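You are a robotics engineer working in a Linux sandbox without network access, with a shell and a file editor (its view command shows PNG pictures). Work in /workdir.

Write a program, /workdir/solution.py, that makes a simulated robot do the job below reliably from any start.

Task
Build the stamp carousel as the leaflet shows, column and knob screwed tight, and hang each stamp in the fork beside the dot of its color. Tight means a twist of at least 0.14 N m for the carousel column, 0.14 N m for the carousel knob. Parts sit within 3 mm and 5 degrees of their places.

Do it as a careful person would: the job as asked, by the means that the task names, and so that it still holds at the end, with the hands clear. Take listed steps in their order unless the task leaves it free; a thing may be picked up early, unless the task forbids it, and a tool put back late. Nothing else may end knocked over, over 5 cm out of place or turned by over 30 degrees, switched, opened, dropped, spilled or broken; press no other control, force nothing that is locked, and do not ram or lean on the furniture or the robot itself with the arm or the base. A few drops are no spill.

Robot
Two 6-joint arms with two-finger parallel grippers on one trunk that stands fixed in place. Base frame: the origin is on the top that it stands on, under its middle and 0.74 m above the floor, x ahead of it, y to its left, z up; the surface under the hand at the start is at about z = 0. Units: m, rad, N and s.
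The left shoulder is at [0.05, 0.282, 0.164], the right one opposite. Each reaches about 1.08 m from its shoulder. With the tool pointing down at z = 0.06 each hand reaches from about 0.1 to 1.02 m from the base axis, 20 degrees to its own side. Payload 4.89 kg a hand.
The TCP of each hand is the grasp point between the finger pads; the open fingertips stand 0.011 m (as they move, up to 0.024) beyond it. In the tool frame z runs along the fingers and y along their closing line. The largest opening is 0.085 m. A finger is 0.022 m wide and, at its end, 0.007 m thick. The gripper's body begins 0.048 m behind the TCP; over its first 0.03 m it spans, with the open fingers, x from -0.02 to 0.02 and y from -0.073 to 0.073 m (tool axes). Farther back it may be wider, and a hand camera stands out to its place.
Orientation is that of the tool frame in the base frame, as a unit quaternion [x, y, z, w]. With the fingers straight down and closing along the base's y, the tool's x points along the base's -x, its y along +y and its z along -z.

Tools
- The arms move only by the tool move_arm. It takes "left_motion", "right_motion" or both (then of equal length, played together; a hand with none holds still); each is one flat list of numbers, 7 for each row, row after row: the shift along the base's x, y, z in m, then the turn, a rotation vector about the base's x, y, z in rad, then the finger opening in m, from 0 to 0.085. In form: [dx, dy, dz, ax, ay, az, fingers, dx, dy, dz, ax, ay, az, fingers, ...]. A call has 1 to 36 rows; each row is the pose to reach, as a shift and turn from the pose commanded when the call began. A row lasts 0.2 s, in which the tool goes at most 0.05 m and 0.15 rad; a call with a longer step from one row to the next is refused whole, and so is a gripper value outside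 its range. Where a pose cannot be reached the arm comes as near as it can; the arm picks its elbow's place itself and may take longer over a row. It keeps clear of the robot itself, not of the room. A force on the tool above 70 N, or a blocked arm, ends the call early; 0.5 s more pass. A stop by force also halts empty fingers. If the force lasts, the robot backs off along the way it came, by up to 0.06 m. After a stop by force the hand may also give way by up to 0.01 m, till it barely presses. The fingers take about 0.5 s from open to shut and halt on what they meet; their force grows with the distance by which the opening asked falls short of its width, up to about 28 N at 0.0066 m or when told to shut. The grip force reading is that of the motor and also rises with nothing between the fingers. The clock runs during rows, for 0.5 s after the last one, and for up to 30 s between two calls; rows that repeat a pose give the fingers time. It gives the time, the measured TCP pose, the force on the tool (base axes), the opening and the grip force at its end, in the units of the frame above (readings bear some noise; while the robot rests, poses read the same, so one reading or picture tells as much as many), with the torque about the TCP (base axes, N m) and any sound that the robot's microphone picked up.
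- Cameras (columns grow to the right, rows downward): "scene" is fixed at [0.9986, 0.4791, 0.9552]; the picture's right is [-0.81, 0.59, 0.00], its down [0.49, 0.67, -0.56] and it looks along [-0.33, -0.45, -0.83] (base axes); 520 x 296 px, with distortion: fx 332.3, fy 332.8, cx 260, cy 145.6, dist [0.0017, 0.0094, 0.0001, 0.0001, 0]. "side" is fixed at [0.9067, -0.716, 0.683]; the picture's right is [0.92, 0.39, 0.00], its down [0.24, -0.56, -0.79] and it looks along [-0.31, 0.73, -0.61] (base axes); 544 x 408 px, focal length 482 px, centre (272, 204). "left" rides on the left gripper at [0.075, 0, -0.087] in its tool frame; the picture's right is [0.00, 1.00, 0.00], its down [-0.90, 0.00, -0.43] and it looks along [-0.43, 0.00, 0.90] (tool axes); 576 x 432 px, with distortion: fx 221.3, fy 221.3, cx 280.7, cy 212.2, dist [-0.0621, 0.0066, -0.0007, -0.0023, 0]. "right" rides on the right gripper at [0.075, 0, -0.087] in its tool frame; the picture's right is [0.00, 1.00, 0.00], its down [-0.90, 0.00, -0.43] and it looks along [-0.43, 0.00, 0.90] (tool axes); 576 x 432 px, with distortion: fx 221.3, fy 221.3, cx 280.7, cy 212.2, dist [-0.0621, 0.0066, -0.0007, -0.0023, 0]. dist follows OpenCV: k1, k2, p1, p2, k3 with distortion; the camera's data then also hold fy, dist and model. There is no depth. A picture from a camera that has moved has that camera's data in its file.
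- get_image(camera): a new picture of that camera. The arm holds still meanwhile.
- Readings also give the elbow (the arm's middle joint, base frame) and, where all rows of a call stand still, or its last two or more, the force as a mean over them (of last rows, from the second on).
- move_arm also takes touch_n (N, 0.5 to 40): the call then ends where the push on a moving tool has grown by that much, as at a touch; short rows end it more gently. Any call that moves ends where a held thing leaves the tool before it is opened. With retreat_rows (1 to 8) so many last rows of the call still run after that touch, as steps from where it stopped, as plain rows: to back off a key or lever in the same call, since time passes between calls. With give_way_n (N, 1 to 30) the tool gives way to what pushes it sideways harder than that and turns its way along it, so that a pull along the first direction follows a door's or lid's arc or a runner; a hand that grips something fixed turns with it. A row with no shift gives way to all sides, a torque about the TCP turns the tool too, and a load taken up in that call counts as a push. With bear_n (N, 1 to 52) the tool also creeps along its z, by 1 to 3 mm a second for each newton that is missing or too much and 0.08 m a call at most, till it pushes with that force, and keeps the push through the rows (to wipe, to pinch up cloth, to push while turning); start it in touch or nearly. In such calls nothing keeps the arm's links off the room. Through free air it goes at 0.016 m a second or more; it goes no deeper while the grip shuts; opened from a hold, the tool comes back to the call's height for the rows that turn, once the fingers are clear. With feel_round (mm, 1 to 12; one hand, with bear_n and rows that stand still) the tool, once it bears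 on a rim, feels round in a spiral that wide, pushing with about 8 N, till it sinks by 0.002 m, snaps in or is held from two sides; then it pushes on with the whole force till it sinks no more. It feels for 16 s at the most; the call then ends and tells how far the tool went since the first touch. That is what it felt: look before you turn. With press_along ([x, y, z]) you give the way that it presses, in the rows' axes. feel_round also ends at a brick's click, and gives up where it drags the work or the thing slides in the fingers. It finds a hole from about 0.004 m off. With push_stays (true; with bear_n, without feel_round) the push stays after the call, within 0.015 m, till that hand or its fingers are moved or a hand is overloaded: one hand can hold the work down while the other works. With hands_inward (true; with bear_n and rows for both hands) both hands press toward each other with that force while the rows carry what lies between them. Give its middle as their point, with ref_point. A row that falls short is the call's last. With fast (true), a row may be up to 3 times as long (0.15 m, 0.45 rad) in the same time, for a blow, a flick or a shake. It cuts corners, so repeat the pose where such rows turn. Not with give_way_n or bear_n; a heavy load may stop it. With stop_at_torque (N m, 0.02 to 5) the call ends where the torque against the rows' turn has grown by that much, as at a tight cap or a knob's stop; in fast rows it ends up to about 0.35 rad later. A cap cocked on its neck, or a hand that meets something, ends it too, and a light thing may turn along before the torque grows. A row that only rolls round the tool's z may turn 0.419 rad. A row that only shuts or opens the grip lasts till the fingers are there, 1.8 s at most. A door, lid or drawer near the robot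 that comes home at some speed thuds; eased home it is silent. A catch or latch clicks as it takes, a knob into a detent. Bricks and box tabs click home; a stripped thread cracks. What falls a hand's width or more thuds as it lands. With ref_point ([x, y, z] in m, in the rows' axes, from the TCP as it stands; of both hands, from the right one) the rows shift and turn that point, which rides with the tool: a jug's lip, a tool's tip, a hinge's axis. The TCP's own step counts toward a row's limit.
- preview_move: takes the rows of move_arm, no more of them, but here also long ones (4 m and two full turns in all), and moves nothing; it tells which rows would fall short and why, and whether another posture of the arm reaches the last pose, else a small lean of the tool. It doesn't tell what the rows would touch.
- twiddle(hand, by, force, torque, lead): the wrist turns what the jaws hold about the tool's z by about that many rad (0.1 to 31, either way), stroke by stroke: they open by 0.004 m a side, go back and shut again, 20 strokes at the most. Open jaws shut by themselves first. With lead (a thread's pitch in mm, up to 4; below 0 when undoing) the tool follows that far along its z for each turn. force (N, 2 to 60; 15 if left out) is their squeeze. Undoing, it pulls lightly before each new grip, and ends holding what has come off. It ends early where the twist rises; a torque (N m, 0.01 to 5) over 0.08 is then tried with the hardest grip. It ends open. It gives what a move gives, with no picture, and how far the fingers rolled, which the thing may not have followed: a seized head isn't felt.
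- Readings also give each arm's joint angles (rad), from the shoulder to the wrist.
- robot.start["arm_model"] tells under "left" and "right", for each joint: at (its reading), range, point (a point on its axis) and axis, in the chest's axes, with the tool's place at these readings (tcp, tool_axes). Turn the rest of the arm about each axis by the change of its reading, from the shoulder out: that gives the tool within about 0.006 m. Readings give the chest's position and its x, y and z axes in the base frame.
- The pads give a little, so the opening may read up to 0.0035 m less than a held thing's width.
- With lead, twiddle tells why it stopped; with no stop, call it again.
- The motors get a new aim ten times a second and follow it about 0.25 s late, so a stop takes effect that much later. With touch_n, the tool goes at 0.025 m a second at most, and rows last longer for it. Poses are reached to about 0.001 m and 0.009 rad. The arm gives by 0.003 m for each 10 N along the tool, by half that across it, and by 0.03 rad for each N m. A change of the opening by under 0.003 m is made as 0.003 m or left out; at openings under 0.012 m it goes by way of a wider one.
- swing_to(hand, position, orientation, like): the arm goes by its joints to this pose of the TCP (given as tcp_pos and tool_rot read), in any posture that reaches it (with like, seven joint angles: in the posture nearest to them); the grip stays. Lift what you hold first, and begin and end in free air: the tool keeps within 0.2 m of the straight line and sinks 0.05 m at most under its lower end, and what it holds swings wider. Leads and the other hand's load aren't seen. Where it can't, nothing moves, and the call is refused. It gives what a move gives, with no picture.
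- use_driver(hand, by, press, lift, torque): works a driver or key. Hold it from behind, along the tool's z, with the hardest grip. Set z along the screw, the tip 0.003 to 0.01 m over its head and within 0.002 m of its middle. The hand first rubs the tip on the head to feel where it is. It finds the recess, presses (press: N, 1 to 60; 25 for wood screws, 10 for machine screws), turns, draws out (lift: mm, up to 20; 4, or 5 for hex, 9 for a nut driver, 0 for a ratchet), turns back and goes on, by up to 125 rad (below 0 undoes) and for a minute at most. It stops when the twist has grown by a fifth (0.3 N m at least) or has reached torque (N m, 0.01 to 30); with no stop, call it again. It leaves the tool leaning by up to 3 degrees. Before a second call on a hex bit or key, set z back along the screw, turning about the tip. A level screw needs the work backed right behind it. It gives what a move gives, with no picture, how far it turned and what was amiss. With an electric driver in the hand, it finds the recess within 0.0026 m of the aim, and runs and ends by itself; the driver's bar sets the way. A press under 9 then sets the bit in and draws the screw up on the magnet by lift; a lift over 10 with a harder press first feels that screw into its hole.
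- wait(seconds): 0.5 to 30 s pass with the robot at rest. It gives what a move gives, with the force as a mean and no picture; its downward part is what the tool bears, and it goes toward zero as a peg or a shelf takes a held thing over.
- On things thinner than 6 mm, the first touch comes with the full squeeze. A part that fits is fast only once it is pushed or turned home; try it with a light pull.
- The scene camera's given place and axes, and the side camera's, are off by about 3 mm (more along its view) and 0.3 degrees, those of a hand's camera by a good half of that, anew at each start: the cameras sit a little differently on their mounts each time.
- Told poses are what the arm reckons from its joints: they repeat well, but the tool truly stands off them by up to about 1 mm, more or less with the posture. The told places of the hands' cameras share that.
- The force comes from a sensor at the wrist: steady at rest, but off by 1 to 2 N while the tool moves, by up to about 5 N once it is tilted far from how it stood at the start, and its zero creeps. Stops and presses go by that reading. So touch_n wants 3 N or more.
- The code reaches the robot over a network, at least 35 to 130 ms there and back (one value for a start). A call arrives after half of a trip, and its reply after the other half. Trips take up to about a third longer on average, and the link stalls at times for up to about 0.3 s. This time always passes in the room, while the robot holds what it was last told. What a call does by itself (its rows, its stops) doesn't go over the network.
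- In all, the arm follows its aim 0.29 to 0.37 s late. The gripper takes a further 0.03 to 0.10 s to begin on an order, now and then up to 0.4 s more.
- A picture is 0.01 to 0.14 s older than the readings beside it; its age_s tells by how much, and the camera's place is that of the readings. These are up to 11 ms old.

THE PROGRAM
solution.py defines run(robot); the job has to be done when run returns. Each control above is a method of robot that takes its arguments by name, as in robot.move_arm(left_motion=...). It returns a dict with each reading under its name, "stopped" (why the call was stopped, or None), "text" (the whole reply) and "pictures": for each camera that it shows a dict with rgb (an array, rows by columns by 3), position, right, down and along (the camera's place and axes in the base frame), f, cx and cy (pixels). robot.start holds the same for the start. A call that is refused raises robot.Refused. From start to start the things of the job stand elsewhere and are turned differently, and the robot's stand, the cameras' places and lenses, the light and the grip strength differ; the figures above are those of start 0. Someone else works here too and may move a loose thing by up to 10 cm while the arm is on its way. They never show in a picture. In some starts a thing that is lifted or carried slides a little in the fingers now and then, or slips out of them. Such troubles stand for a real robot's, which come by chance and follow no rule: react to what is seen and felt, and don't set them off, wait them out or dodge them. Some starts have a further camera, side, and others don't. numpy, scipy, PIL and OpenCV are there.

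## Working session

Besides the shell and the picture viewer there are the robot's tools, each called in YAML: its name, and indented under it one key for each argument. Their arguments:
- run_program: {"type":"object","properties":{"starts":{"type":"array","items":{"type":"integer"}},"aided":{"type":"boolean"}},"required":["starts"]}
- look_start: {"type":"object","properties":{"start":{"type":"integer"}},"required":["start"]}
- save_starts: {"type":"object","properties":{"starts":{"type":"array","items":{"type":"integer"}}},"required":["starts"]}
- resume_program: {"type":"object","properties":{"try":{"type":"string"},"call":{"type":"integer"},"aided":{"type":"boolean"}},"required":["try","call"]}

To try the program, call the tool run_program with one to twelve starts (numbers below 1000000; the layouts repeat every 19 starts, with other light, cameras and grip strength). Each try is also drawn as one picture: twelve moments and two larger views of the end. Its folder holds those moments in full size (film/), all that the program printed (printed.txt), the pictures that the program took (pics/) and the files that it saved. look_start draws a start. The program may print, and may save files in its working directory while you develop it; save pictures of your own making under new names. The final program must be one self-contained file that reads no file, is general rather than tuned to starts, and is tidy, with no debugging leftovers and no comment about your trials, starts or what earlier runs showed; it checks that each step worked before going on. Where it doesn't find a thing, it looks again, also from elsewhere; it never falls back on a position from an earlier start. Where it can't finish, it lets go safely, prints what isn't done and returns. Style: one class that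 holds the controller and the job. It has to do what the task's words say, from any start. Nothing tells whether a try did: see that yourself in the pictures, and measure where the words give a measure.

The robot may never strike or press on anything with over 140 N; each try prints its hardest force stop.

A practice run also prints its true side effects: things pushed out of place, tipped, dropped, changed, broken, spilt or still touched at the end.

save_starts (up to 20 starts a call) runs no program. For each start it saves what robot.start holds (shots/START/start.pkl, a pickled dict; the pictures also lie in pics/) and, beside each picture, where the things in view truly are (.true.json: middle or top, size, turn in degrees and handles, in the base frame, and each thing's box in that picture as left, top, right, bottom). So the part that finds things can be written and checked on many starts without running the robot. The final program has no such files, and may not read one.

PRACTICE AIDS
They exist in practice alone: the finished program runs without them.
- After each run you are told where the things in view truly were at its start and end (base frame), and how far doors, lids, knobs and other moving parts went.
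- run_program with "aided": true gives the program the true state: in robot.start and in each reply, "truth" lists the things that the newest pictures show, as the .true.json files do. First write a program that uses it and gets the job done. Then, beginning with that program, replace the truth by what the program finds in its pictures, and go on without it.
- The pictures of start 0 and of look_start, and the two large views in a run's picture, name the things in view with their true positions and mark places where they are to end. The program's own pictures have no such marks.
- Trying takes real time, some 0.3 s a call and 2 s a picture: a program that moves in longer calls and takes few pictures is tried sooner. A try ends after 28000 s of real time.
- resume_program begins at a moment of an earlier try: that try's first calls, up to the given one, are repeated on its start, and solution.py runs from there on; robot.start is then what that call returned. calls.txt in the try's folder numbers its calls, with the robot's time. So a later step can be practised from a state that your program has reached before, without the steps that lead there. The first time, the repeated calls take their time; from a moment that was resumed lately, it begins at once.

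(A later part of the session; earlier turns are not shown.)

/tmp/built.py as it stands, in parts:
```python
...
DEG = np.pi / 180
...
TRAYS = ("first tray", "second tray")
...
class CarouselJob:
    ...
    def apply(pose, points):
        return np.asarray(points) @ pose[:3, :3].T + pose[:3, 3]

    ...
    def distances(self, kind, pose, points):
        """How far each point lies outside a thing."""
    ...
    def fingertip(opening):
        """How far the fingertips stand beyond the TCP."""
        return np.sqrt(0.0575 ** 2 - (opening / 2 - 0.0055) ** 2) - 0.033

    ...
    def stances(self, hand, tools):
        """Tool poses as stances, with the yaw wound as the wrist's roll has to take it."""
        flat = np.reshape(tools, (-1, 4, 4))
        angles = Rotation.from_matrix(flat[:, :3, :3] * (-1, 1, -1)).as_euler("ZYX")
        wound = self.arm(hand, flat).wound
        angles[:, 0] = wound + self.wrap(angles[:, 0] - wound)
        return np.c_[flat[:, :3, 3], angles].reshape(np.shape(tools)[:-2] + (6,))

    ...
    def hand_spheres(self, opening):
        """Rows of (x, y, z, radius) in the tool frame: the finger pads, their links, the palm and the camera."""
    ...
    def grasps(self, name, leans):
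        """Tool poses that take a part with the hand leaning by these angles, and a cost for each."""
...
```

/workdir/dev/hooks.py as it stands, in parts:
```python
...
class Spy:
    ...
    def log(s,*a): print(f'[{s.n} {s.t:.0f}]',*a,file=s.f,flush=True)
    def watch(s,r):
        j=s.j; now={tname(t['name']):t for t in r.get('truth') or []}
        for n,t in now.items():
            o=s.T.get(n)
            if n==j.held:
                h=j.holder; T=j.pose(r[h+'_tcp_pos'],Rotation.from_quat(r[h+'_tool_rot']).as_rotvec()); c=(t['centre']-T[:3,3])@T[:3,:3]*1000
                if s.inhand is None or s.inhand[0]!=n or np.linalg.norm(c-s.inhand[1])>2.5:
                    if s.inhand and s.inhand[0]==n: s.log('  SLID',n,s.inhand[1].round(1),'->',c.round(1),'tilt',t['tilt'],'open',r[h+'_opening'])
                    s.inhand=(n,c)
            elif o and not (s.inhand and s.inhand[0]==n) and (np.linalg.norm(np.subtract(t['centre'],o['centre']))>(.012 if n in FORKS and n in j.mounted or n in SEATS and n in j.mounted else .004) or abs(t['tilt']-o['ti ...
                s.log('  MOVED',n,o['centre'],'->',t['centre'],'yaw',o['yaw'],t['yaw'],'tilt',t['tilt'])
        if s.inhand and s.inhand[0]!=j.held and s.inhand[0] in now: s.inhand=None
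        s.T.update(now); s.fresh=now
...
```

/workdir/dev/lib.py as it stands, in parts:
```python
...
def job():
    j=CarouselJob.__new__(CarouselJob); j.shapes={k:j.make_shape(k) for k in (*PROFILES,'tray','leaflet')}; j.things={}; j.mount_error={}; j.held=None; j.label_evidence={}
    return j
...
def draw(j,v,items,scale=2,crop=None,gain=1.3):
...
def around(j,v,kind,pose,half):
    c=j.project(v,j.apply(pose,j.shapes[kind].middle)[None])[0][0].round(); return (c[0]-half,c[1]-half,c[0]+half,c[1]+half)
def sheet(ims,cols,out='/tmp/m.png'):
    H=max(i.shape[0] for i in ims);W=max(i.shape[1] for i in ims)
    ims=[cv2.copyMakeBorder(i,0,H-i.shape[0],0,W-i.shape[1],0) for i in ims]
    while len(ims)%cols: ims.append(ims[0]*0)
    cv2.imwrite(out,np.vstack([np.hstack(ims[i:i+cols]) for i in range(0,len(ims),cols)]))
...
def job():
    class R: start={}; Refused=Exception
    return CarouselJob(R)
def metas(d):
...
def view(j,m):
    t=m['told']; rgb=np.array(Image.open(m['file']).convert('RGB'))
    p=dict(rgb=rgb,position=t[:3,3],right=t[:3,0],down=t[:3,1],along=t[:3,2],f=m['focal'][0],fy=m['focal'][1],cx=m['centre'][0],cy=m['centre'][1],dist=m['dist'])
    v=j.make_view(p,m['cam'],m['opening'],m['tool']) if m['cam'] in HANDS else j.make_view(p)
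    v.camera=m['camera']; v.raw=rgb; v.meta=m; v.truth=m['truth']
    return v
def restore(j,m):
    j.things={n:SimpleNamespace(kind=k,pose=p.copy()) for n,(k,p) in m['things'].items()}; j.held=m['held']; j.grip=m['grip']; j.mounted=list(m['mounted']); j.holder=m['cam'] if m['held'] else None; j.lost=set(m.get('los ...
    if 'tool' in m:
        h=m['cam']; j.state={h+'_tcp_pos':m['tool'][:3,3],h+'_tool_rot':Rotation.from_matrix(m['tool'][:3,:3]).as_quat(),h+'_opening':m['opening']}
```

run_program:
  starts: [57,58,59,60,61,62,63,64,65,66,67,68]
  aided: true

```text
start 57: the program ran to its end; ended at 688 s after 304 calls; force stops 0; side effects: carousel column is still touched; picture: runs/018_start57/film.png
truly, at the start (base frame, m): carousel foot middle [0.512, 0.052, 0.016], turned 146.0 degrees; carousel wheel middle [0.496, -0.25, 0.012], turned 109.0 degrees; paid stamp middle [0.57, 0.32, 0.038], turned -28.0 degrees; copy stamp middle [0.63, -0.321, 0.038], turned 77.0 degrees; draft stamp middle [0.632, 0.391, 0.038], turned 131.0 degrees; posted stamp middle [0.632, -0.176, 0.038], turned 104.0 degrees; entered stamp middle [0.568, 0.223, 0.038], turned 86.0 degrees; overdue stamp middle [0.648, 0.226, 0.038], turned 102.0 degrees; filed stamp middle [0.585, 0.463, 0.034], turned -16.0 degrees; void stamp middle [0.645, 0.3, 0.038], turned 94.0 degrees; carousel column middle [0.456, 0.303, 0.014], turned -145.0 degrees; carousel knob middle [0.46, 0.382, 0.014], turned 87.0 degrees; wheel tray middle [0.531, -0.25, 0.006], turned 89.0 degrees; stamp tray middle [0.55, 0.297, 0.007], turned 92.0 degrees
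truly, at the end (base frame, m): carousel foot middle [0.512, 0.052, 0.016], turned 146.0 degrees; carousel wheel middle [0.496, -0.25, 0.012], turned 109.0 degrees; paid stamp middle [0.57, 0.32, 0.038], turned -28.0 degrees; copy stamp middle [0.63, -0.321, 0.038], turned 77.0 degrees; draft stamp middle [0.632, 0.391, 0.038], turned 131.0 degrees; posted stamp middle [0.632, -0.176, 0.038], turned 104.0 degrees; entered stamp middle [0.568, 0.223, 0.038], turned 86.0 degrees; overdue stamp middle [0.648, 0.226, 0.038], turned 102.0 degrees; filed stamp middle [0.585, 0.463, 0.034], turned -16.0 degrees; void stamp middle [0.645, 0.301, 0.038], turned 94.0 degrees; carousel column middle [0.422, 0.17, 0.088], turned 117.0 degrees; carousel knob middle [0.46, 0.382, 0.014], turned 87.0 degrees; stamp tray middle [0.55, 0.298, 0.007], turned 92.0 degrees; carousel leaflet middle [0.202, 0.064, 0.133], turned 78.0 degrees
Setback: the foot can't be made out.
Setback: the fingers met something on their way to the column.
Setback: the fingers met something on their way to the column.
Setback: the fingers met something on their way to the column.
Setback: the fingers met something on their way to the column.
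Setback: the column slipped out of the fingers.
                                                   ~~~~~~~^^^
  File "solution.py", line 1467, in watch
    h=j.holder; T=j.pose(r[h+'_tcp_pos'],Rotation.from_quat(r[h+'_tool_rot']).as_rotvec()); c=(t['centre']-T[:3,3])@T[:3,:3]*1000
                         ~^^^^^^^^^^^^^^
KeyError: 'left_tcp_pos'

start 58: the program ran to its end; ended at 196 s after 85 calls; force stops 0; side effects: carousel column is still touched; picture: runs/018_start58/film.png
truly, at the start (base frame, m): carousel foot middle [0.469, 0.036, 0.016], turned 50.0 degrees; carousel wheel middle [0.517, -0.206, 0.012], turned 111.0 degrees; paid stamp middle [0.56, 0.303, 0.038], turned 100.0 degrees; copy stamp middle [0.653, -0.275, 0.038], turned 79.0 degrees; draft stamp middle [0.636, 0.382, 0.038], turned 97.0 degrees; posted stamp middle [0.652, -0.13, 0.038], turned 106.0 degrees; entered stamp middle [0.564, 0.229, 0.038], turned 87.0 degrees; overdue stamp middle [0.644, 0.232, 0.038], turned 103.0 degrees; filed stamp middle [0.588, 0.382, 0.038], turned 122.0 degrees; void stamp middle [0.624, 0.3, 0.038], turned -76.0 degrees; carousel column middle [0.456, 0.273, 0.014], turned -71.0 degrees; carousel knob middle [0.501, 0.366, 0.014], turned -65.0 degrees; stamp tray middle [0.545, 0.303, 0.007], turned 93.0 degrees; wheel tray middle [0.552, -0.206, 0.006], turned 91.0 degrees; carousel leaflet middle [0.21, -0.036, 0.133], turned 102.0 degrees
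truly, at the end (base frame, m): carousel foot middle [0.469, 0.036, 0.016], turned 50.0 degrees; carousel wheel middle [0.517, -0.206, 0.012], turned 111.0 degrees; paid stamp middle [0.56, 0.303, 0.038], turned 100.0 degrees; copy stamp middle [0.653, -0.275, 0.038], turned 79.0 degrees; draft stamp middle [0.636, 0.382, 0.038], turned 97.0 degrees; posted stamp middle [0.652, -0.13, 0.038], turned 106.0 degrees; entered stamp middle [0.564, 0.229, 0.038], turned 87.0 degrees; overdue stamp middle [0.644, 0.232, 0.038], turned 103.0 degrees; filed stamp middle [0.588, 0.382, 0.038], turned 122.0 degrees; void stamp middle [0.624, 0.3, 0.038], turned -76.0 degrees; carousel column middle [0.346, 0.127, 0.089], turned -66.0 degrees; carousel knob middle [0.501, 0.366, 0.014], turned -65.0 degrees; carousel leaflet middle [0.21, -0.036, 0.133], turned 102.0 degrees; stamp tray middle [0.545, 0.303, 0.007], turned 93.0 degrees; wheel tray middle [0.552, -0.206, 0.006], turned 91.0 degrees
                                                   ~~~~~~~^^^
  File "solution.py", line 1467, in watch
    h=j.holder; T=j.pose(r[h+'_tcp_pos'],Rotation.from_quat(r[h+'_tool_rot']).as_rotvec()); c=(t['centre']-T[:3,3])@T[:3,:3]*1000
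                         ~^^^^^^^^^^^^^^
KeyError: 'left_tcp_pos'

start 59: the program ran to its end; ended at 172 s after 76 calls; force stops 0; side effects: carousel column is still touched; picture: runs/018_start59/film.png
truly, at the start (base frame, m): carousel foot middle [0.478, 0.022, 0.016], turned 19.0 degrees; carousel wheel middle [0.439, -0.246, 0.012], turned 122.0 degrees; paid stamp middle [0.515, 0.255, 0.038], turned 101.0 degrees; copy stamp middle [0.586, -0.287, 0.038], turned 90.0 degrees; draft stamp middle [0.59, 0.423, 0.034], turned 8.0 degrees; posted stamp middle [0.557, -0.145, 0.038], turned 117.0 degrees; entered stamp middle [0.519, 0.181, 0.038], turned 88.0 degrees; overdue stamp middle [0.599, 0.186, 0.038], turned 104.0 degrees; filed stamp middle [0.47, 0.288, 0.038], turned -89.0 degrees; void stamp middle [0.594, 0.261, 0.038], turned 96.0 degrees; carousel column middle [0.425, 0.249, 0.052], turned 94.0 degrees; carousel knob middle [0.427, 0.347, 0.014], turned -144.0 degrees; stamp tray middle [0.5, 0.254, 0.007], turned 94.0 degrees; wheel tray middle [0.474, -0.239, 0.006], turned 102.0 degrees; carousel leaflet middle [0.191, -0.034, 0.133], turned 89.0 degrees
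truly, at the end (base frame, m): carousel foot middle [0.478, 0.022, 0.016], turned 19.0 degrees; carousel wheel middle [0.439, -0.246, 0.012], turned 122.0 degrees; paid stamp middle [0.515, 0.255, 0.038], turned 101.0 degrees; copy stamp middle [0.586, -0.287, 0.038], turned 90.0 degrees; draft stamp middle [0.59, 0.423, 0.034], turned 8.0 degrees; posted stamp middle [0.557, -0.145, 0.038], turned 117.0 degrees; entered stamp middle [0.519, 0.181, 0.038], turned 88.0 degrees; overdue stamp middle [0.599, 0.186, 0.038], turned 104.0 degrees; filed stamp middle [0.47, 0.288, 0.038], turned -89.0 degrees; void stamp middle [0.594, 0.261, 0.038], turned 96.0 degrees; carousel column middle [0.479, 0.022, 0.11], turned 94.0 degrees; carousel knob middle [0.427, 0.347, 0.014], turned -144.0 degrees; stamp tray middle [0.5, 0.254, 0.007], turned 94.0 degrees; wheel tray middle [0.474, -0.239, 0.006], turned 102.0 degrees; carousel leaflet middle [0.192, -0.034, 0.133], turned 90.0 degrees
                                                   ~~~~~~~^^^
  File "solution.py", line 1467, in watch
    h=j.holder; T=j.pose(r[h+'_tcp_pos'],Rotation.from_quat(r[h+'_tool_rot']).as_rotvec()); c=(t['centre']-T[:3,3])@T[:3,:3]*1000
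                         ~^^^^^^^^^^^^^^
KeyError: 'left_tcp_pos'

start 60: the program ran to its end; ended at 198 s after 86 calls; force stops 0; side effects: carousel column is still touched; picture: runs/018_start60/film.png
truly, at the start (base frame, m): carousel foot middle [0.519, 0.061, 0.016], turned -179.0 degrees; carousel wheel middle [0.514, -0.21, 0.012], turned 114.0 degrees; paid stamp middle [0.565, 0.3, 0.038], turned 97.0 degrees; copy stamp middle [0.654, -0.27, 0.038], turned 82.0 degrees; draft stamp middle [0.643, 0.348, 0.038], turned -18.0 degrees; posted stamp middle [0.644, -0.126, 0.038], turned 109.0 degrees; entered stamp middle [0.565, 0.225, 0.038], turned 84.0 degrees; overdue stamp middle [0.645, 0.225, 0.038], turned 100.0 degrees; filed stamp middle [0.477, 0.468, 0.034], turned 115.0 degrees; void stamp middle [0.621, 0.292, 0.038], turned -17.0 degrees; carousel column middle [0.452, 0.318, 0.017], turned -171.0 degrees; carousel knob middle [0.498, 0.376, 0.014], turned -135.0 degrees; stamp tray middle [0.55, 0.3, 0.007], turned 90.0 degrees; wheel tray middle [0.549, -0.207, 0.006], turned 94.0 degrees
truly, at the end (base frame, m): carousel foot middle [0.519, 0.061, 0.016], turned -179.0 degrees; carousel wheel middle [0.514, -0.21, 0.012], turned 114.0 degrees; paid stamp middle [0.565, 0.3, 0.038], turned 97.0 degrees; copy stamp middle [0.654, -0.27, 0.038], turned 82.0 degrees; draft stamp middle [0.643, 0.348, 0.038], turned -18.0 degrees; posted stamp middle [0.644, -0.126, 0.038], turned 109.0 degrees; entered stamp middle [0.565, 0.225, 0.038], turned 84.0 degrees; overdue stamp middle [0.645, 0.225, 0.038], turned 100.0 degrees; filed stamp middle [0.477, 0.468, 0.034], turned 115.0 degrees; void stamp middle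 [0.621, 0.292, 0.038], turned -17.0 degrees; carousel column middle [0.383, -0.029, 0.057], turned 172.0 degrees; carousel knob middle [0.498, 0.376, 0.014], turned -135.0 degrees; carousel leaflet middle [0.195, 0.059, 0.133], turned 84.0 degrees; wheel tray middle [0.549, -0.207, 0.006], turned 94.0 degrees; stamp tray middle [0.55, 0.3, 0.007], turned 90.0 degrees
                                                   ~~~~~~~^^^
  File "solution.py", line 1467, in watch
    h=j.holder; T=j.pose(r[h+'_tcp_pos'],Rotation.from_quat(r[h+'_tool_rot']).as_rotvec()); c=(t['centre']-T[:3,3])@T[:3,:3]*1000
                         ~^^^^^^^^^^^^^^
KeyError: 'left_tcp_pos'

start 61: the program ran to its end; ended at 172 s after 76 calls; force stops 0; side effects: carousel column is still touched; picture: runs/018_start61/film.png
truly, at the start (base frame, m): carousel foot middle [0.546, 0.061, 0.016], turned 80.0 degrees; carousel wheel middle [0.493, -0.175, 0.012], turned 112.0 degrees; paid stamp middle [0.568, 0.289, 0.038], turned 133.0 degrees; copy stamp middle [0.631, -0.241, 0.038], turned 80.0 degrees; draft stamp middle [0.518, 0.46, 0.034], turned 157.0 degrees; posted stamp middle [0.626, -0.096, 0.038], turned 107.0 degrees; entered stamp middle [0.565, 0.225, 0.038], turned 84.0 degrees; overdue stamp middle [0.645, 0.225, 0.038], turned 100.0 degrees; filed stamp middle [0.586, 0.366, 0.038], turned 126.0 degrees; void stamp middle [0.641, 0.315, 0.038], turned -97.0 degrees; carousel column middle [0.475, 0.3, 0.052], turned 90.0 degrees; carousel knob middle [0.455, 0.363, 0.014], turned -22.0 degrees; stamp tray middle [0.55, 0.3, 0.007], turned 90.0 degrees; wheel tray middle [0.528, -0.174, 0.006], turned 92.0 degrees; carousel leaflet middle [0.211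, 0.007, 0.133], turned 74.0 degrees
truly, at the end (base frame, m): carousel foot middle [0.546, 0.061, 0.016], turned 80.0 degrees; carousel wheel middle [0.493, -0.175, 0.012], turned 112.0 degrees; paid stamp middle [0.568, 0.289, 0.038], turned 133.0 degrees; copy stamp middle [0.631, -0.241, 0.038], turned 80.0 degrees; draft stamp middle [0.518, 0.46, 0.034], turned 157.0 degrees; posted stamp middle [0.626, -0.096, 0.038], turned 107.0 degrees; entered stamp middle [0.565, 0.225, 0.038], turned 84.0 degrees; overdue stamp middle [0.645, 0.225, 0.038], turned 100.0 degrees; filed stamp middle [0.586, 0.366, 0.038], turned 126.0 degrees; void stamp middle [0.641, 0.315, 0.038], turned -97.0 degrees; carousel column middle [0.544, 0.06, 0.11], turned 87.0 degrees; carousel knob middle [0.455, 0.363, 0.014], turned -22.0 degrees; wheel tray middle [0.528, -0.174, 0.006], turned 92.0 degrees; stamp tray middle [0.55, 0.3, 0.007], turned 90.0 degrees; carousel leaflet middle [0.211, 0.007, 0.133], turned 74.0 degrees
                                                   ~~~~~~~^^^
  File "solution.py", line 1467, in watch
    h=j.holder; T=j.pose(r[h+'_tcp_pos'],Rotation.from_quat(r[h+'_tool_rot']).as_rotvec()); c=(t['centre']-T[:3,3])@T[:3,:3]*1000
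                         ~^^^^^^^^^^^^^^
KeyError: 'left_tcp_pos'

start 62: the program ran to its end; ended at 243 s after 101 calls; force stops 0; side effects: carousel column is still touched; picture: runs/018_start62/film.png
truly, at the start (base frame, m): carousel foot middle [0.542, 0.064, 0.016], turned -86.0 degrees; carousel wheel middle [0.506, -0.192, 0.012], turned 88.0 degrees; paid stamp middle [0.557, 0.29, 0.038], turned 94.0 degrees; copy stamp middle [0.605, -0.307, 0.038], turned 56.0 degrees; draft stamp middle [0.593, 0.37, 0.038], turned -7.0 degrees; posted stamp middle [0.659, -0.173, 0.038], turned 83.0 degrees; entered stamp middle [0.553, 0.215, 0.038], turned 81.0 degrees; overdue stamp middle [0.633, 0.211, 0.038], turned 97.0 degrees; filed stamp middle [0.529, 0.453, 0.034], turned 147.0 degrees; void stamp middle [0.625, 0.307, 0.038], turned 171.0 degrees; carousel column middle [0.502, 0.321, 0.014], turned 38.0 degrees; carousel knob middle [0.446, 0.461, 0.01], turned 165.0 degrees; stamp tray middle [0.542, 0.291, 0.007], turned 87.0 degrees; wheel tray middle [0.538, -0.205, 0.006], turned 68.0 degrees; carousel leaflet middle [0.21, 0.031, 0.133], turned 87.0 degrees
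truly, at the end (base frame, m): carousel foot middle [0.542, 0.064, 0.016], turned -86.0 degrees; carousel wheel middle [0.506, -0.192, 0.012], turned 88.0 degrees; paid stamp middle [0.557, 0.29, 0.038], turned 94.0 degrees; copy stamp middle [0.605, -0.307, 0.038], turned 56.0 degrees; draft stamp middle [0.593, 0.37, 0.038], turned -7.0 degrees; posted stamp middle [0.659, -0.173, 0.038], turned 83.0 degrees; entered stamp middle [0.553, 0.215, 0.038], turned 81.0 degrees; overdue stamp middle [0.633, 0.211, 0.038], turned 97.0 degrees; filed stamp middle [0.529, 0.453, 0.034], turned 147.0 degrees; void stamp middle [0.625, 0.307, 0.038], turned 171.0 degrees; carousel column middle [0.333, 0.318, 0.088], turned -21.0 degrees; carousel knob middle [0.446, 0.461, 0.01], turned 165.0 degrees; stamp tray middle [0.542, 0.291, 0.007], turned 87.0 degrees; carousel leaflet middle [0.215, 0.032, 0.133], turned 85.0 degrees
                                                   ~~~~~~~^^^
  File "solution.py", line 1467, in watch
    h=j.holder; T=j.pose(r[h+'_tcp_pos'],Rotation.from_quat(r[h+'_tool_rot']).as_rotvec()); c=(t['centre']-T[:3,3])@T[:3,:3]*1000
                         ~^^^^^^^^^^^^^^
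KeyError: 'left_tcp_pos'

start 63: the program ran to its end; ended at 228 s after 97 calls; force stops 0; side effects: carousel column is still touched; picture: runs/018_start63/film.png
truly, at the start (base frame, m): carousel foot middle [0.502, 0.06, 0.016], turned -119.0 degrees; carousel wheel middle [0.503, -0.237, 0.012], turned 131.0 degrees; paid stamp middle [0.545, 0.288, 0.038], turned 117.0 degrees; copy stamp middle [0.654, -0.255, 0.038], turned 99.0 degrees; draft stamp middle [0.645, 0.375, 0.038], turned 94.0 degrees; posted stamp middle [0.603, -0.119, 0.038], turned 126.0 degrees; entered stamp middle [0.565, 0.225, 0.038], turned 84.0 degrees; overdue stamp middle [0.645, 0.225, 0.038], turned 100.0 degrees; filed stamp middle [0.534, 0.466, 0.034], turned 96.0 degrees; void stamp middle [0.649, 0.288, 0.038], turned -95.0 degrees; carousel column middle [0.487, 0.294, 0.014], turned 105.0 degrees; carousel knob middle [0.455, 0.402, 0.014], turned 159.0 degrees; stamp tray middle [0.55, 0.3, 0.007], turned 90.0 degrees; wheel tray middle [0.536, -0.225, 0.006], turned 111.0 degrees; carousel leaflet middle [0.234, 0.086, 0.133], turned 90.0 degrees
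truly, at the end (base frame, m): carousel foot middle [0.502, 0.06, 0.016], turned -119.0 degrees; carousel wheel middle [0.503, -0.237, 0.012], turned 131.0 degrees; paid stamp middle [0.545, 0.288, 0.038], turned 117.0 degrees; copy stamp middle [0.654, -0.255, 0.038], turned 99.0 degrees; draft stamp middle [0.645, 0.375, 0.038], turned 94.0 degrees; posted stamp middle [0.603, -0.119, 0.038], turned 126.0 degrees; entered stamp middle [0.565, 0.225, 0.038], turned 84.0 degrees; overdue stamp middle [0.645, 0.225, 0.038], turned 100.0 degrees; filed stamp middle [0.534, 0.466, 0.034], turned 96.0 degrees; void stamp middle [0.649, 0.288, 0.038], turned -95.0 degrees; carousel column middle [0.397, -0.014, 0.049], turned 148.0 degrees; carousel knob middle [0.455, 0.402, 0.014], turned 159.0 degrees; carousel leaflet middle [0.234, 0.087, 0.133], turned 89.0 degrees; wheel tray middle [0.536, -0.225, 0.006], turned 111.0 degrees; stamp tray middle [0.55, 0.3, 0.007], turned 90.0 degrees
                                                   ~~~~~~~^^^
  File "solution.py", line 1467, in watch
    h=j.holder; T=j.pose(r[h+'_tcp_pos'],Rotation.from_quat(r[h+'_tool_rot']).as_rotvec()); c=(t['centre']-T[:3,3])@T[:3,:3]*1000
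                         ~^^^^^^^^^^^^^^
KeyError: 'left_tcp_pos'

start 64: the program ran to its end; ended at 177 s after 78 calls; force stops 0; side effects: carousel column is still touched; picture: runs/018_start64/film.png
truly, at the start (base frame, m): carousel foot middle [0.544, 0.02, 0.016], turned -91.0 degrees; carousel wheel middle [0.473, -0.188, 0.012], turned 109.0 degrees; paid stamp middle [0.571, 0.29, 0.038], turned 98.0 degrees; copy stamp middle [0.607, -0.26, 0.038], turned 77.0 degrees; draft stamp middle [0.466, 0.466, 0.034], turned 158.0 degrees; posted stamp middle [0.61, -0.115, 0.038], turned 104.0 degrees; entered stamp middle [0.572, 0.215, 0.038], turned 85.0 degrees; overdue stamp middle [0.652, 0.217, 0.038], turned 101.0 degrees; filed stamp middle [0.569, 0.365, 0.038], turned 82.0 degrees; void stamp middle [0.617, 0.295, 0.038], turned 102.0 degrees; carousel column middle [0.506, 0.273, 0.014], turned -69.0 degrees; carousel knob middle [0.519, 0.377, 0.014], turned -17.0 degrees; wheel tray middle [0.508, -0.188, 0.006], turned 89.0 degrees; stamp tray middle [0.556, 0.29, 0.007], turned 91.0 degrees
truly, at the end (base frame, m): carousel foot middle [0.544, 0.02, 0.016], turned -91.0 degrees; carousel wheel middle [0.473, -0.188, 0.012], turned 109.0 degrees; paid stamp middle [0.571, 0.29, 0.038], turned 98.0 degrees; copy stamp middle [0.607, -0.26, 0.038], turned 77.0 degrees; draft stamp middle [0.466, 0.466, 0.034], turned 158.0 degrees; posted stamp middle [0.61, -0.115, 0.038], turned 104.0 degrees; entered stamp middle [0.572, 0.215, 0.038], turned 85.0 degrees; overdue stamp middle [0.652, 0.217, 0.038], turned 101.0 degrees; filed stamp middle [0.569, 0.365, 0.038], turned 82.0 degrees; void stamp middle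 [0.617, 0.295, 0.038], turned 102.0 degrees; carousel column middle [0.409, 0.094, 0.047], turned 122.0 degrees; carousel knob middle [0.519, 0.377, 0.014], turned -17.0 degrees; carousel leaflet middle [0.214, 0.047, 0.133], turned 94.0 degrees; stamp tray middle [0.556, 0.29, 0.007], turned 91.0 degrees; wheel tray middle [0.508, -0.188, 0.006], turned 89.0 degrees
                                                   ~~~~~~~^^^
  File "solution.py", line 1467, in watch
    h=j.holder; T=j.pose(r[h+'_tcp_pos'],Rotation.from_quat(r[h+'_tool_rot']).as_rotvec()); c=(t['centre']-T[:3,3])@T[:3,:3]*1000
                         ~^^^^^^^^^^^^^^
KeyError: 'left_tcp_pos'

start 65: the program ran to its end; ended at 190 s after 84 calls; force stops 0; side effects: carousel column is still touched; picture: runs/018_start65/film.png
truly, at the start (base frame, m): carousel foot middle [0.498, 0.046, 0.016], turned 59.0 degrees; carousel wheel middle [0.502, -0.239, 0.012], turned 110.0 degrees; paid stamp middle [0.584, 0.305, 0.038], turned -179.0 degrees; copy stamp middle [0.637, -0.309, 0.038], turned 78.0 degrees; draft stamp middle [0.639, 0.463, 0.034], turned -115.0 degrees; posted stamp middle [0.637, -0.164, 0.038], turned 105.0 degrees; entered stamp middle [0.558, 0.218, 0.038], turned 83.0 degrees; overdue stamp middle [0.638, 0.217, 0.038], turned 99.0 degrees; filed stamp middle [0.548, 0.465, 0.034], turned -131.0 degrees; void stamp middle [0.64, 0.292, 0.038], turned 91.0 degrees; carousel column middle [0.47, 0.295, 0.052], turned 89.0 degrees; carousel knob middle [0.514, 0.344, 0.014], turned 5.0 degrees; wheel tray middle [0.537, -0.239, 0.006], turned 90.0 degrees; stamp tray middle [0.545, 0.294, 0.007], turned 89.0 degrees; carousel leaflet middle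 [0.212, 0.001, 0.133], turned 85.0 degrees
truly, at the end (base frame, m): carousel foot middle [0.498, 0.046, 0.016], turned 59.0 degrees; carousel wheel middle [0.502, -0.239, 0.012], turned 110.0 degrees; paid stamp middle [0.584, 0.305, 0.038], turned -179.0 degrees; copy stamp middle [0.637, -0.309, 0.038], turned 78.0 degrees; draft stamp middle [0.639, 0.463, 0.034], turned -115.0 degrees; posted stamp middle [0.637, -0.164, 0.038], turned 105.0 degrees; entered stamp middle [0.558, 0.218, 0.038], turned 83.0 degrees; overdue stamp middle [0.638, 0.217, 0.038], turned 99.0 degrees; filed stamp middle [0.548, 0.465, 0.034], turned -131.0 degrees; void stamp middle [0.64, 0.292, 0.038], turned 91.0 degrees; carousel column middle [0.498, 0.046, 0.109], turned 90.0 degrees; carousel knob middle [0.514, 0.344, 0.014], turned 5.0 degrees; stamp tray middle [0.545, 0.294, 0.007], turned 89.0 degrees; carousel leaflet middle [0.212, 0.001, 0.133], turned 85.0 degrees; wheel tray middle [0.537, -0.239, 0.006], turned 90.0 degrees
                                                   ~~~~~~~^^^
  File "solution.py", line 1467, in watch
    h=j.holder; T=j.pose(r[h+'_tcp_pos'],Rotation.from_quat(r[h+'_tool_rot']).as_rotvec()); c=(t['centre']-T[:3,3])@T[:3,:3]*1000
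                         ~^^^^^^^^^^^^^^
KeyError: 'left_tcp_pos'

start 66: the program ran to its end; ended at 175 s after 76 calls; force stops 0; side effects: carousel column is still touched; picture: runs/018_start66/film.png
truly, at the start (base frame, m): carousel foot middle [0.458, -0.011, 0.016], turned -137.0 degrees; carousel wheel middle [0.491, -0.268, 0.012], turned 109.0 degrees; paid stamp middle [0.506, 0.236, 0.038], turned 97.0 degrees; copy stamp middle [0.624, -0.341, 0.038], turned 77.0 degrees; draft stamp middle [0.543, 0.401, 0.034], turned 163.0 degrees; posted stamp middle [0.628, -0.196, 0.038], turned 104.0 degrees; entered stamp middle [0.506, 0.161, 0.038], turned 84.0 degrees; overdue stamp middle [0.586, 0.161, 0.038], turned 100.0 degrees; filed stamp middle [0.506, 0.311, 0.038], turned 81.0 degrees; void stamp middle [0.574, 0.264, 0.038], turned -24.0 degrees; carousel column middle [0.427, 0.29, 0.014], turned 172.0 degrees; carousel knob middle [0.404, 0.401, 0.01], turned 149.0 degrees; wheel tray middle [0.526, -0.269, 0.006], turned 89.0 degrees; stamp tray middle [0.491, 0.236, 0.007], turned 90.0 degrees
truly, at the end (base frame, m): carousel foot middle [0.458, -0.011, 0.016], turned -137.0 degrees; carousel wheel middle [0.491, -0.268, 0.012], turned 109.0 degrees; paid stamp middle [0.506, 0.236, 0.038], turned 97.0 degrees; copy stamp middle [0.624, -0.341, 0.038], turned 77.0 degrees; draft stamp middle [0.543, 0.401, 0.034], turned 163.0 degrees; posted stamp middle [0.628, -0.196, 0.038], turned 104.0 degrees; entered stamp middle [0.506, 0.161, 0.038], turned 84.0 degrees; overdue stamp middle [0.586, 0.161, 0.038], turned 100.0 degrees; filed stamp middle [0.506, 0.311, 0.038], turned 81.0 degrees; void stamp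 middle [0.574, 0.264, 0.038], turned -24.0 degrees; carousel column middle [0.412, 0.288, 0.09], turned -67.0 degrees; carousel knob middle [0.404, 0.401, 0.01], turned 149.0 degrees; stamp tray middle [0.491, 0.236, 0.007], turned 90.0 degrees; carousel leaflet middle [0.206, 0.055, 0.133], turned 86.0 degrees
                                                  ~~~~~~~^^^
  File "solution.py", line 1467, in watch
    h=j.holder; T=j.pose(r[h+'_tcp_pos'],Rotation.from_quat(r[h+'_tool_rot']).as_rotvec()); c=(t['centre']-T[:3,3])@T[:3,:3]*1000
                         ~^^^^^^^^^^^^^^
KeyError: 'right_tcp_pos'

start 67: the program ran to its end; ended at 335 s after 140 calls; force stops 0; side effects: carousel column is still touched; picture: runs/018_start67/film.png
truly, at the start (base frame, m): carousel foot middle [0.486, 0.052, 0.016], turned -92.0 degrees; carousel wheel middle [0.494, -0.249, 0.012], turned 109.0 degrees; paid stamp middle [0.575, 0.287, 0.038], turned 103.0 degrees; copy stamp middle [0.628, -0.32, 0.038], turned 77.0 degrees; draft stamp middle [0.604, 0.382, 0.038], turned 122.0 degrees; posted stamp middle [0.629, -0.175, 0.038], turned 104.0 degrees; entered stamp middle [0.584, 0.213, 0.038], turned 90.0 degrees; overdue stamp middle [0.663, 0.222, 0.038], turned 106.0 degrees; filed stamp middle [0.584, 0.461, 0.034], turned 71.0 degrees; void stamp middle [0.647, 0.285, 0.038], turned 89.0 degrees; carousel column middle [0.431, 0.306, 0.019], turned 57.0 degrees; carousel knob middle [0.486, 0.334, 0.014], turned 61.0 degrees; stamp tray middle [0.56, 0.286, 0.007], turned 96.0 degrees; wheel tray middle [0.529, -0.25, 0.006], turned 89.0 degrees; carousel leaflet middle [0.205, -0.028, 0.133], turned 80.0 degrees
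truly, at the end (base frame, m): carousel foot middle [0.486, 0.052, 0.016], turned -92.0 degrees; carousel wheel middle [0.494, -0.249, 0.012], turned 109.0 degrees; paid stamp middle [0.575, 0.287, 0.038], turned 103.0 degrees; copy stamp middle [0.628, -0.32, 0.038], turned 77.0 degrees; draft stamp middle [0.604, 0.382, 0.038], turned 122.0 degrees; posted stamp middle [0.629, -0.175, 0.038], turned 104.0 degrees; entered stamp middle [0.584, 0.213, 0.038], turned 90.0 degrees; overdue stamp middle [0.663, 0.222, 0.038], turned 106.0 degrees; filed stamp middle [0.584, 0.461, 0.034], turned 71.0 degrees; void stamp middle [0.647, 0.285, 0.038], turned 89.0 degrees; carousel column middle [0.635, -0.039, 0.053], turned 156.0 degrees; carousel knob middle [0.486, 0.334, 0.014], turned 61.0 degrees; wheel tray middle [0.529, -0.25, 0.006], turned 89.0 degrees; stamp tray middle [0.56, 0.286, 0.007], turned 96.0 degrees; carousel leaflet middle [0.205, -0.028, 0.133], turned 80.0 degrees
                                                   ~~~~~~~^^^
  File "solution.py", line 1467, in watch
    h=j.holder; T=j.pose(r[h+'_tcp_pos'],Rotation.from_quat(r[h+'_tool_rot']).as_rotvec()); c=(t['centre']-T[:3,3])@T[:3,:3]*1000
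                         ~^^^^^^^^^^^^^^
KeyError: 'left_tcp_pos'

start 68: the program ran to its end; ended at 176 s after 77 calls; force stops 0; side effects: carousel column is still touched; picture: runs/018_start68/film.png
truly, at the start (base frame, m): carousel foot middle [0.486, 0.049, 0.016], turned 29.0 degrees; carousel wheel middle [0.515, -0.23, 0.012], turned 114.0 degrees; paid stamp middle [0.557, 0.286, 0.038], turned 99.0 degrees; copy stamp middle [0.654, -0.29, 0.038], turned 82.0 degrees; draft stamp middle [0.615, 0.357, 0.038], turned 109.0 degrees; posted stamp middle [0.645, -0.146, 0.038], turned 109.0 degrees; entered stamp middle [0.56, 0.211, 0.038], turned 86.0 degrees; overdue stamp middle [0.64, 0.215, 0.038], turned 102.0 degrees; filed stamp middle [0.584, 0.441, 0.034], turned -177.0 degrees; void stamp middle [0.637, 0.29, 0.038], turned 94.0 degrees; carousel column middle [0.502, 0.283, 0.014], turned 178.0 degrees; carousel knob middle [0.522, 0.351, 0.014], turned 107.0 degrees; wheel tray middle [0.55, -0.227, 0.006], turned 94.0 degrees; stamp tray middle [0.542, 0.286, 0.007], turned 92.0 degrees; carousel leaflet middle [0.199, 0.042, 0.133], turned 77.0 degrees
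truly, at the end (base frame, m): carousel foot middle [0.486, 0.049, 0.016], turned 29.0 degrees; carousel wheel middle [0.515, -0.23, 0.012], turned 114.0 degrees; paid stamp middle [0.557, 0.286, 0.038], turned 99.0 degrees; copy stamp middle [0.654, -0.29, 0.038], turned 82.0 degrees; draft stamp middle [0.615, 0.357, 0.038], turned 109.0 degrees; posted stamp middle [0.645, -0.146, 0.038], turned 109.0 degrees; entered stamp middle [0.56, 0.211, 0.038], turned 86.0 degrees; overdue stamp middle [0.64, 0.215, 0.038], turned 102.0 degrees; filed stamp middle [0.584, 0.441, 0.034], turned -177.0 degrees; void stamp middle [0.637, 0.29, 0.038], turned 94.0 degrees; carousel column middle [0.472, 0.241, 0.092], turned 113.0 degrees; carousel knob middle [0.522, 0.351, 0.014], turned 107.0 degrees; stamp tray middle [0.542, 0.286, 0.007], turned 92.0 degrees; carousel leaflet middle [0.199, 0.042, 0.133], turned 77.0 degrees
                                                   ~~~~~~~^^^
  File "solution.py", line 1467, in watch
    h=j.holder; T=j.pose(r[h+'_tcp_pos'],Rotation.from_quat(r[h+'_tool_rot']).as_rotvec()); c=(t['centre']-T[:3,3])@T[:3,:3]*1000
                         ~^^^^^^^^^^^^^^
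KeyError: 'left_tcp_pos'
```

```bash
cd /workdir && python - <<'E'
f='dev/hooks.py'; s=open(f).read()
s=s.replace("            if n==j.held:\n                h=j.holder;","            if n==j.held:\n                if 'left_tcp_pos' not in r: continue\n                h=j.holder;")
open(f,'w').write(s)
E
cat > dev/L.sh <<'E'
#!/bin/bash
# L.sh run [pattern] [width]
grep -aE "${2:-.}" /workdir/runs/$1/log.txt | sed "s/move_arm //; s/'//g; s/  */ /g; s/Stopped at row/stop/; s/the push on the tool had grown.*//" | cut -c1-${3:-190}
E
chmod +x dev/L.sh; dev/L.sh 018_start57 | head -70
```

```text
[0 0] STEP survey
[13 16] register leaflet [0.48 0.41 0.35]
[13 16] register tray [0.79 0.77 0.71 0.55]
[13 16] register foot [0.96 0.61 0.34]
[23 40] track foot False 1 0.14 [0.27 0.27] mv0.0 foot d=(-565.5,-21.3,z-0.0) tilt0.0/0
[23 40] seek foot
[38 81] track foot False 4 0.19 [0.22 0.2 ] mv0.0 foot d=(-565.5,-21.3,z-0.0) tilt0.0/0
[44 93] track foot True 2 0.10 [0.44 0.24] mv382.4 foot d=(-241.3,181.4,z-0.0) tilt0.0/0
[53 120] track foot True 1 0.45 [0.62 0.61] mv93.6 foot d=(-315.0,239.2,z-0.0) tilt0.0/0
[74 157] track foot True 1 0.77 mv9.8 foot d=(-321.4,231.8,z-0.0) tilt0.0/0
[87 179] SETBACK RuntimeError("the foot cant be made out")
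[87 179] recover
[87 179] STEP survey
[96 192] r {} z=0.4271 F [ 1. -0.1 -0.5] Mz 0.0 w 0.0852 | right hand out of reach, approached as far as the arm can: row 12 (row 12: the arm would meet the other arm; short by 0.01 m and 0.
[100 196] register leaflet []
[100 196] register tray []
[100 196] register foot []
[109 216] track foot False 1 0.08 [0.3 0.3] mv0.0 foot d=(-321.4,231.8,z-0.0) tilt0.0/0
[109 216] seek foot
[119 244] track foot False 4 0.09 [0.25 0.24] mv0.0 foot d=(-321.4,231.8,z-0.0) tilt0.0/0
[124 254] track foot True 2 0.20 [0.71 0.24] mv397.5 foot d=(-1.1,-3.6,z-0.0) tilt0.0/0
[131 272] track foot True 1 0.78 mv6.9 foot d=(1.7,2.7,z-0.0) tilt0.0/0
[139 286] calib right 7 [-1.4 0.7 1.5] [-0.24 0.01 0.03] foot d=(-0.6,1.1,z-0.0) tilt0.0/0
[146 306] track foot True 1 0.79 mv4.5 foot d=(0.2,-3.3,z0.0) tilt0.0/0
[154 320] calib left 7 [-0.9 0.6 2.8] [-0.22 0.1 -0.02] foot d=(-0.9,-1.1,z0.0) tilt0.0/0
[176 373] register wheel [0.66 0.17 0.16]
[176 373] register stamp [0.69 0.66 0.33 0.27 0.26 0.26 0.26 0.25 0.25 0.24]
[176 373] register column [0.34 0.26 0.24]
[176 373] register knob [0.36 0.35 0.34]
[185 407] register wheel []
[185 407] register stamp [0.74 0.69 0.67 0.67 0.64 0.59 0.3 0.24 0.23 0.22]
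[185 407] register column [0.44 0.34 0.27]
[185 407] register knob [0.79 0.38 0.37]
[185 407] leaflet d=(14.8,-3.6,z0.0) tilt0.0/0 OLD; ; ; foot d=(-0.9,-1.1,z0.0) tilt0.0/0; wheel d=(-1.2,1.9,z0.0) yaw-89.4 tilt0.0/0; yellow d=(-1.7,-0.6,z0.9) yaw-0.7 tilt1.5/0; green d=(-
[185 407] STEP mount column
[190 422] track column True 2 0.56 mv1.8 column d=(-0.3,1.1,-2.4) tilt94.6/95
[190 422] take left column [-69. 45.] room 0.0211
[194 433] l {touch_n: 5} z=0.0285 F [-1.5 -0.1 2.6] Mz -0.12 w 0.0296 | left 
[194 433] SETBACK RuntimeError(the fingers met something on their way to the column)
[194 433] recover
[201 449] LOST red red d=(-1.3,-0.7,z0.4) yaw179.6 tilt0.2/0
[201 449] track foot True 2 0.84 mv0.6 foot d=(-0.7,-1.2,z0.0) tilt0.0/0
[201 449] STEP mount column
[207 461] track column True 2 0.55 mv1.7 column d=(-0.5,0.7,-1.2) tilt96.1/95
[207 461] take left column [-67. 52.] room 0.0179
[211 473] l {touch_n: 5} z=0.0271 F [-1.5 -0.1 3.3] Mz -0.17 w 0.0304 | left 
[211 473] SETBACK RuntimeError(the fingers met something on their way to the column)
[211 473] recover
[218 489] track foot True 2 0.84 mv0.9 foot d=(-0.8,-1.2,z0.0) tilt0.0/0
[218 489] STEP mount column
[224 501] track column True 2 0.54 mv0.9 column d=(-1.6,0.0,-0.5) tilt97.6/95
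[224 501] take left column [-67. 52.] room 0.0179
[228 513] l {touch_n: 5} z=0.0270 F [-1.5 -0.3 2.9] Mz -0.15 w 0.03 | left 
[228 513] SETBACK RuntimeError(the fingers met something on their way to the column)
[228 513] recover
[235 529] track foot True 2 0.84 mv0.8 foot d=(-0.8,-1.0,z0.0) tilt0.0/0
[235 529] STEP mount column
[241 541] track column True 2 0.58 mv1.2 column d=(-1.3,0.1,0.1) tilt96.9/95
[241 541] take left column [-67. 52.] room 0.0179
[245 552] l {touch_n: 5} z=0.0268 F [-1.8 -0.7 2.8] Mz -0.19 w 0.0304 | left 
[245 552] SETBACK RuntimeError(the fingers met something on their way to the column)
[245 552] recover
[252 568] track foot True 2 0.85 mv0.5 foot d=(-0.9,-1.2,z0.0) tilt0.0/0
[252 568] STEP mount column
[258 580] track column True 2 0.56 mv0.9 column d=(-1.7,-0.4,0.8) tilt96.3/95
[258 580] take left column [-68. 52.] room 0.0179
[264 596] l {touch_n: 10} z=0.0587 F [-1. -0.7 1.5] Mz -0.13 w 0.0 | left 
[264 596] SETBACK RuntimeError(the column slipped out of the fingers)
[264 596] recover
[271 611] track foot True 2 0.85 mv0.8 foot d=(-0.9,-1.2,z0.0) tilt0.0/0
```

```bash
cd /workdir && dev/L.sh 018_start57 | sed -n '71,90p'; for s in 58 60 62 63 64 66 67 68; do echo == $s; dev/L.sh 018_start$s 'regis|SETB|take|took|touch|track col|MOVED|LOST|seek|reach' 150| grep -v 'register.*\[\]' | tr '\n' ';' | sed 's/register/r/g; s/\[[0-9]* [0-9]*\] //g' | cut -c1-1100; echo; done
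```

```text
[271 611] STEP mount column
[276 621] track column False 2 0.18 [0.34 0.29] mv0.0 column d=(-4.0,1.2,34.2) tilt0.0/95
[276 621] seek column
[284 637] track column False 4 0.12 [0.39 0.33] mv0.0 column d=(-4.0,1.2,34.2) tilt0.0/95
[289 650] track column True 2 0.17 [0.5 0.27] mv32.2 column d=(-1.2,-1.5,2.3) tilt91.8/95
[294 661] track column True 2 0.54 [0.55 0.29] mv2.4 column d=(-1.4,-0.3,0.2) tilt96.0/95
[294 661] take left column [-69. 45.] room 0.0211
[300 678] took True [0.71] 0.0156
[300 678] put_down
[304 688] SETBACK KeyError(left_tcp_pos)
[304 688] Traceback (most recent call last):
 File "solution.py", line 1557, in run
 try: j.work()
 ~~~~~~^^
 File "solution.py", line 1443, in work
 undone = list(itertools.dropwhile(lambda title: self.persevere(*steps[title]), steps))
 File "solution.py", line 1443, in <lambda>
 undone = list(itertools.dropwhile(lambda title: self.persevere(*steps[title]), steps))
 ~~~~~~~~~~~~~~^^^^^^^^^^^^^^^
 File "solution.py", line 1542, in persevere
== 58
r leaflet [0.65 0.46 0.43];r tray [0.65 0.59 0.54 0.39];r foot [0.69 0.39 0.32];r wheel [0.82 0.21 0.2 ];r stamp [0.82 0.81 0.38 0.35 0.31 0.31 0.31 0.29 0.28 0.28];r column [0.4 0.37 0.36];r knob [0.44 0.37 0.36];r stamp [0.76 0.74 0.72 0.71 0.69 0.69 0.32 0.29 0.28 0.25];r column [0.53 0.33 0.32];r knob [0.84 0.42 0.3 ];track column True 2 0.61 mv0.7 column d=(-0.1,2.0,1.7) tilt96.2/95;take left column [-158. 45.] room 0.0166;took True [0.7] 0.0161;SETBACK KeyError(left_tcp_pos);

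== 60
r leaflet [0.51 0.29 0.25];r tray [0.67 0.66 0.54 0.42];r foot [0.47 0.34 0.32];r wheel [0.6 0.17 0.16];r stamp [0.62 0.59 0.33 0.26 0.24 0.23 0.23 0.22 0.22 0.22];r column [0.26 0.24 0.24];r knob [0.43 0.36 0.35];r stamp [0.68 0.67 0.66 0.64 0.6 0.59 0.26 0.25 0.24 0.23];r column [0.41 0.3 0.26];r knob [0.76 0.42 0.31];track column True 2 0.48 [0.41 0.33] mv3.4 column d=(0.4,2.1,2.0) tilt96.4/92;take left column [8. 0.] room 0.0259;took True [0.52] 0.016;SETBACK KeyError(left_tcp_pos);

== 62
r leaflet [0.57 0.45 0.27];r tray [0.87 0.7 0.63 0.44];r foot [0.68 0.35 0.31];r wheel [0.19 0.18 0.17];r stamp [0.76 0.73 0.7 0.67 0.67 0.66 0.4 0.29 0.26 0.26];r column [0.43 0.32 0.31];r knob [0.78 0.35 0.32];r wheel [0.12 0.11 0.11];r stamp [0.27 0.25 0.23 0.22 0.2 0.2 0.19 0.19 0.18 0.18];r wheel [0.77 0.19 0.18];r stamp [0.78 0.75 0.27 0.26 0.25 0.24 0.22 0.22 0.2 0.2 ];track column True 2 0.49 [0.49 0.29] mv0.9 column d=(2.1,1.1,-1.1) tilt97.7/95;take left column [114. 52.] room 0.0084;took True [0.58] 0.016;SETBACK KeyError(left_tcp_pos);

== 63
r leaflet [0.62 0.37 0.32];r tray [0.77 0.72 0.61 0.39];r foot [0.68 0.39 0.31];r wheel [0.2 0.19 0.19];r stamp [0.73 0.73 0.68 0.67 0.66 0.65 0.35 0.31 0.31 0.3 ];r column [0.5 0.34 0.3 ];r knob [0.72 0.43 0.39];r wheel [0.14 0.12 0.12];r stamp [0.6 0.34 0.33 0.28 0.27 0.26 0.24 0.23 0.22 0.19];r wheel [0.81 0.2 0.2 ];r stamp [0.79 0.79 0.36 0.34 0.33 0.28 0.24 0.24 0.23 0.23];track column True 2 0.53 mv0.7 column d=(-1.4,0.3,1.9) tilt96.2/95;take left column [ 26. -20.] room 0.0066;took True [0.62] 0.016;SETBACK KeyError(left_tcp_pos);

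== 64
r leaflet [0.49 0.28 0.28];r tray [0.56 0.49 0.42 0.41];r foot [0.63 0.38 0.33];r wheel [0.79 0.19 0.19];r stamp [0.81 0.8 0.78 0.77 0.77 0.76 0.75 0.71 0.38 0.29];r column [0.41 0.32 0.31];r knob [0.87 0.41 0.39];track column True 2 0.54 mv4.6 column d=(-0.9,-1.2,0.0) tilt97.5/96;take left column [111. -20.] room 0.009;took True [0.61] 0.016;SETBACK KeyError(left_tcp_pos);

== 66
r leaflet [0.57 0.4 0.37];r tray [0.69 0.59 0.46 0.44];r foot [0.67 0.32 0.26];r wheel [0.79 0.19 0.19];r stamp [0.82 0.79 0.78 0.78 0.77 0.76 0.74 0.73 0.34 0.33];r column [0.55 0.34 0.32];r knob [0.89 0.42 0.41];track column True 2 0.68 mv1.8 column d=(-1.5,-1.3,0.9) tilt95.2/95;take right column [-111. 38.] room 0.0148;took True [0.69] 0.0159;SETBACK KeyError(right_tcp_pos);

== 67
r leaflet [0.61 0.46 0.43];r tray [0.7 0.59 0.44 0.39];r foot [0.76 0.64 0.32];seek foot;r wheel [0.69 0.18 0.18];r stamp [0.79 0.77 0.72 0.7 0.7 0.69 0.68 0.66 0.3 0.3 ];r column [0.38 0.38 0.29];r knob [0.77 0.39 0.38];r column [0.51 0.3 0.3 ];track column True 2 0.60 mv1.8 column d=(-0.9,0.8,0.8) tilt88.7/89;take left column [-128. 0.] room 0.0057;took True [0.65] 0.0155;SETBACK KeyError(left_tcp_pos);

== 68
r leaflet [0.63 0.45 0.41];r tray [0.61 0.6 0.42 0.39];r foot [0.71 0.35 0.34];r wheel [0.8 0.2 0.2];r stamp [0.8 0.8 0.8 0.8 0.79 0.76 0.74 0.74 0.35 0.31];r column [0.5 0.29 0.27];r knob [0.86 0.39 0.38];track column True 2 0.57 mv1.5 column d=(-0.5,-0.1,-0.1) tilt96.0/95;take left column [-104. 52.] room 0.0082;took True [0.6] 0.0161;SETBACK KeyError(left_tcp_pos);
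```

```bash
cd /workdir/dev && cat > t36.py <<'E'
from lib import *
j=job(); d=sys.argv[1]; M=metas(d); ims=[]
for m in M:
    if 'take' not in m['tag']: continue
    restore(j,m); v=view(j,m); P=j.things['column'].pose; h=m['cam']
    G,c=j.grasps('column',(round(j.stances(h,m['tool'])[4]/DEG),)); g=G[np.argmin(np.linalg.norm(G[:,:2,3]-m['tool'][:2,3],axis=1)+abs(G[:,0,2]-m['tool'][0,2]))]
    pads=j.hand_spheres(.03)[:12]; C=j.apply(g,pads[:,:3])
    print(m['call'],'grasp z',g[2,3].round(4),'lowest corner',j.apply(g,[(s*.011,0,j.fingertip(.03)) for s in(-1,1)])[:,2].round(4),'tray gap',[(j.distances('tray',j.things[t].pose,C)-pads[:,3]).min().round(4) for t in TRAYS],'tip on axis',(j.apply(np.linalg.inv(P)@g,(0,0,.0245))*1000).round(1))
    ims.append(draw(j,v,[('column','column',P)],3,around(j,v,'column',P,75)))
sheet(ims,3)
E
python t36.py 018_start57
```

```text
193 grasp z 0.0276 lowest corner [0.003  0.0186] tray gap [np.float64(0.1994), np.float64(0.4027)] tip on axis [ 2.3 -0.  36.1]
210 grasp z 0.0262 lowest corner [0.003  0.0203] tray gap [np.float64(0.1978), np.float64(0.3999)] tip on axis [ 2.9 -0.  36.3]
227 grasp z 0.0262 lowest corner [0.003  0.0203] tray gap [np.float64(0.1966), np.float64(0.3992)] tip on axis [ 4.  -0.  36.5]
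244 grasp z 0.0262 lowest corner [0.003  0.0203] tray gap [np.float64(0.1969), np.float64(0.3993)] tip on axis [ 4.4 -0.1 36.5]
261 grasp z 0.0262 lowest corner [0.003  0.0203] tray gap [np.float64(0.1961), np.float64(0.3989)] tip on axis [ 5.  -0.1 36.5]
297 grasp z 0.0276 lowest corner [0.003  0.0186] tray gap [np.float64(0.1966), np.float64(0.3995)] tip on axis [ 5.2 -0.  36.5]
```

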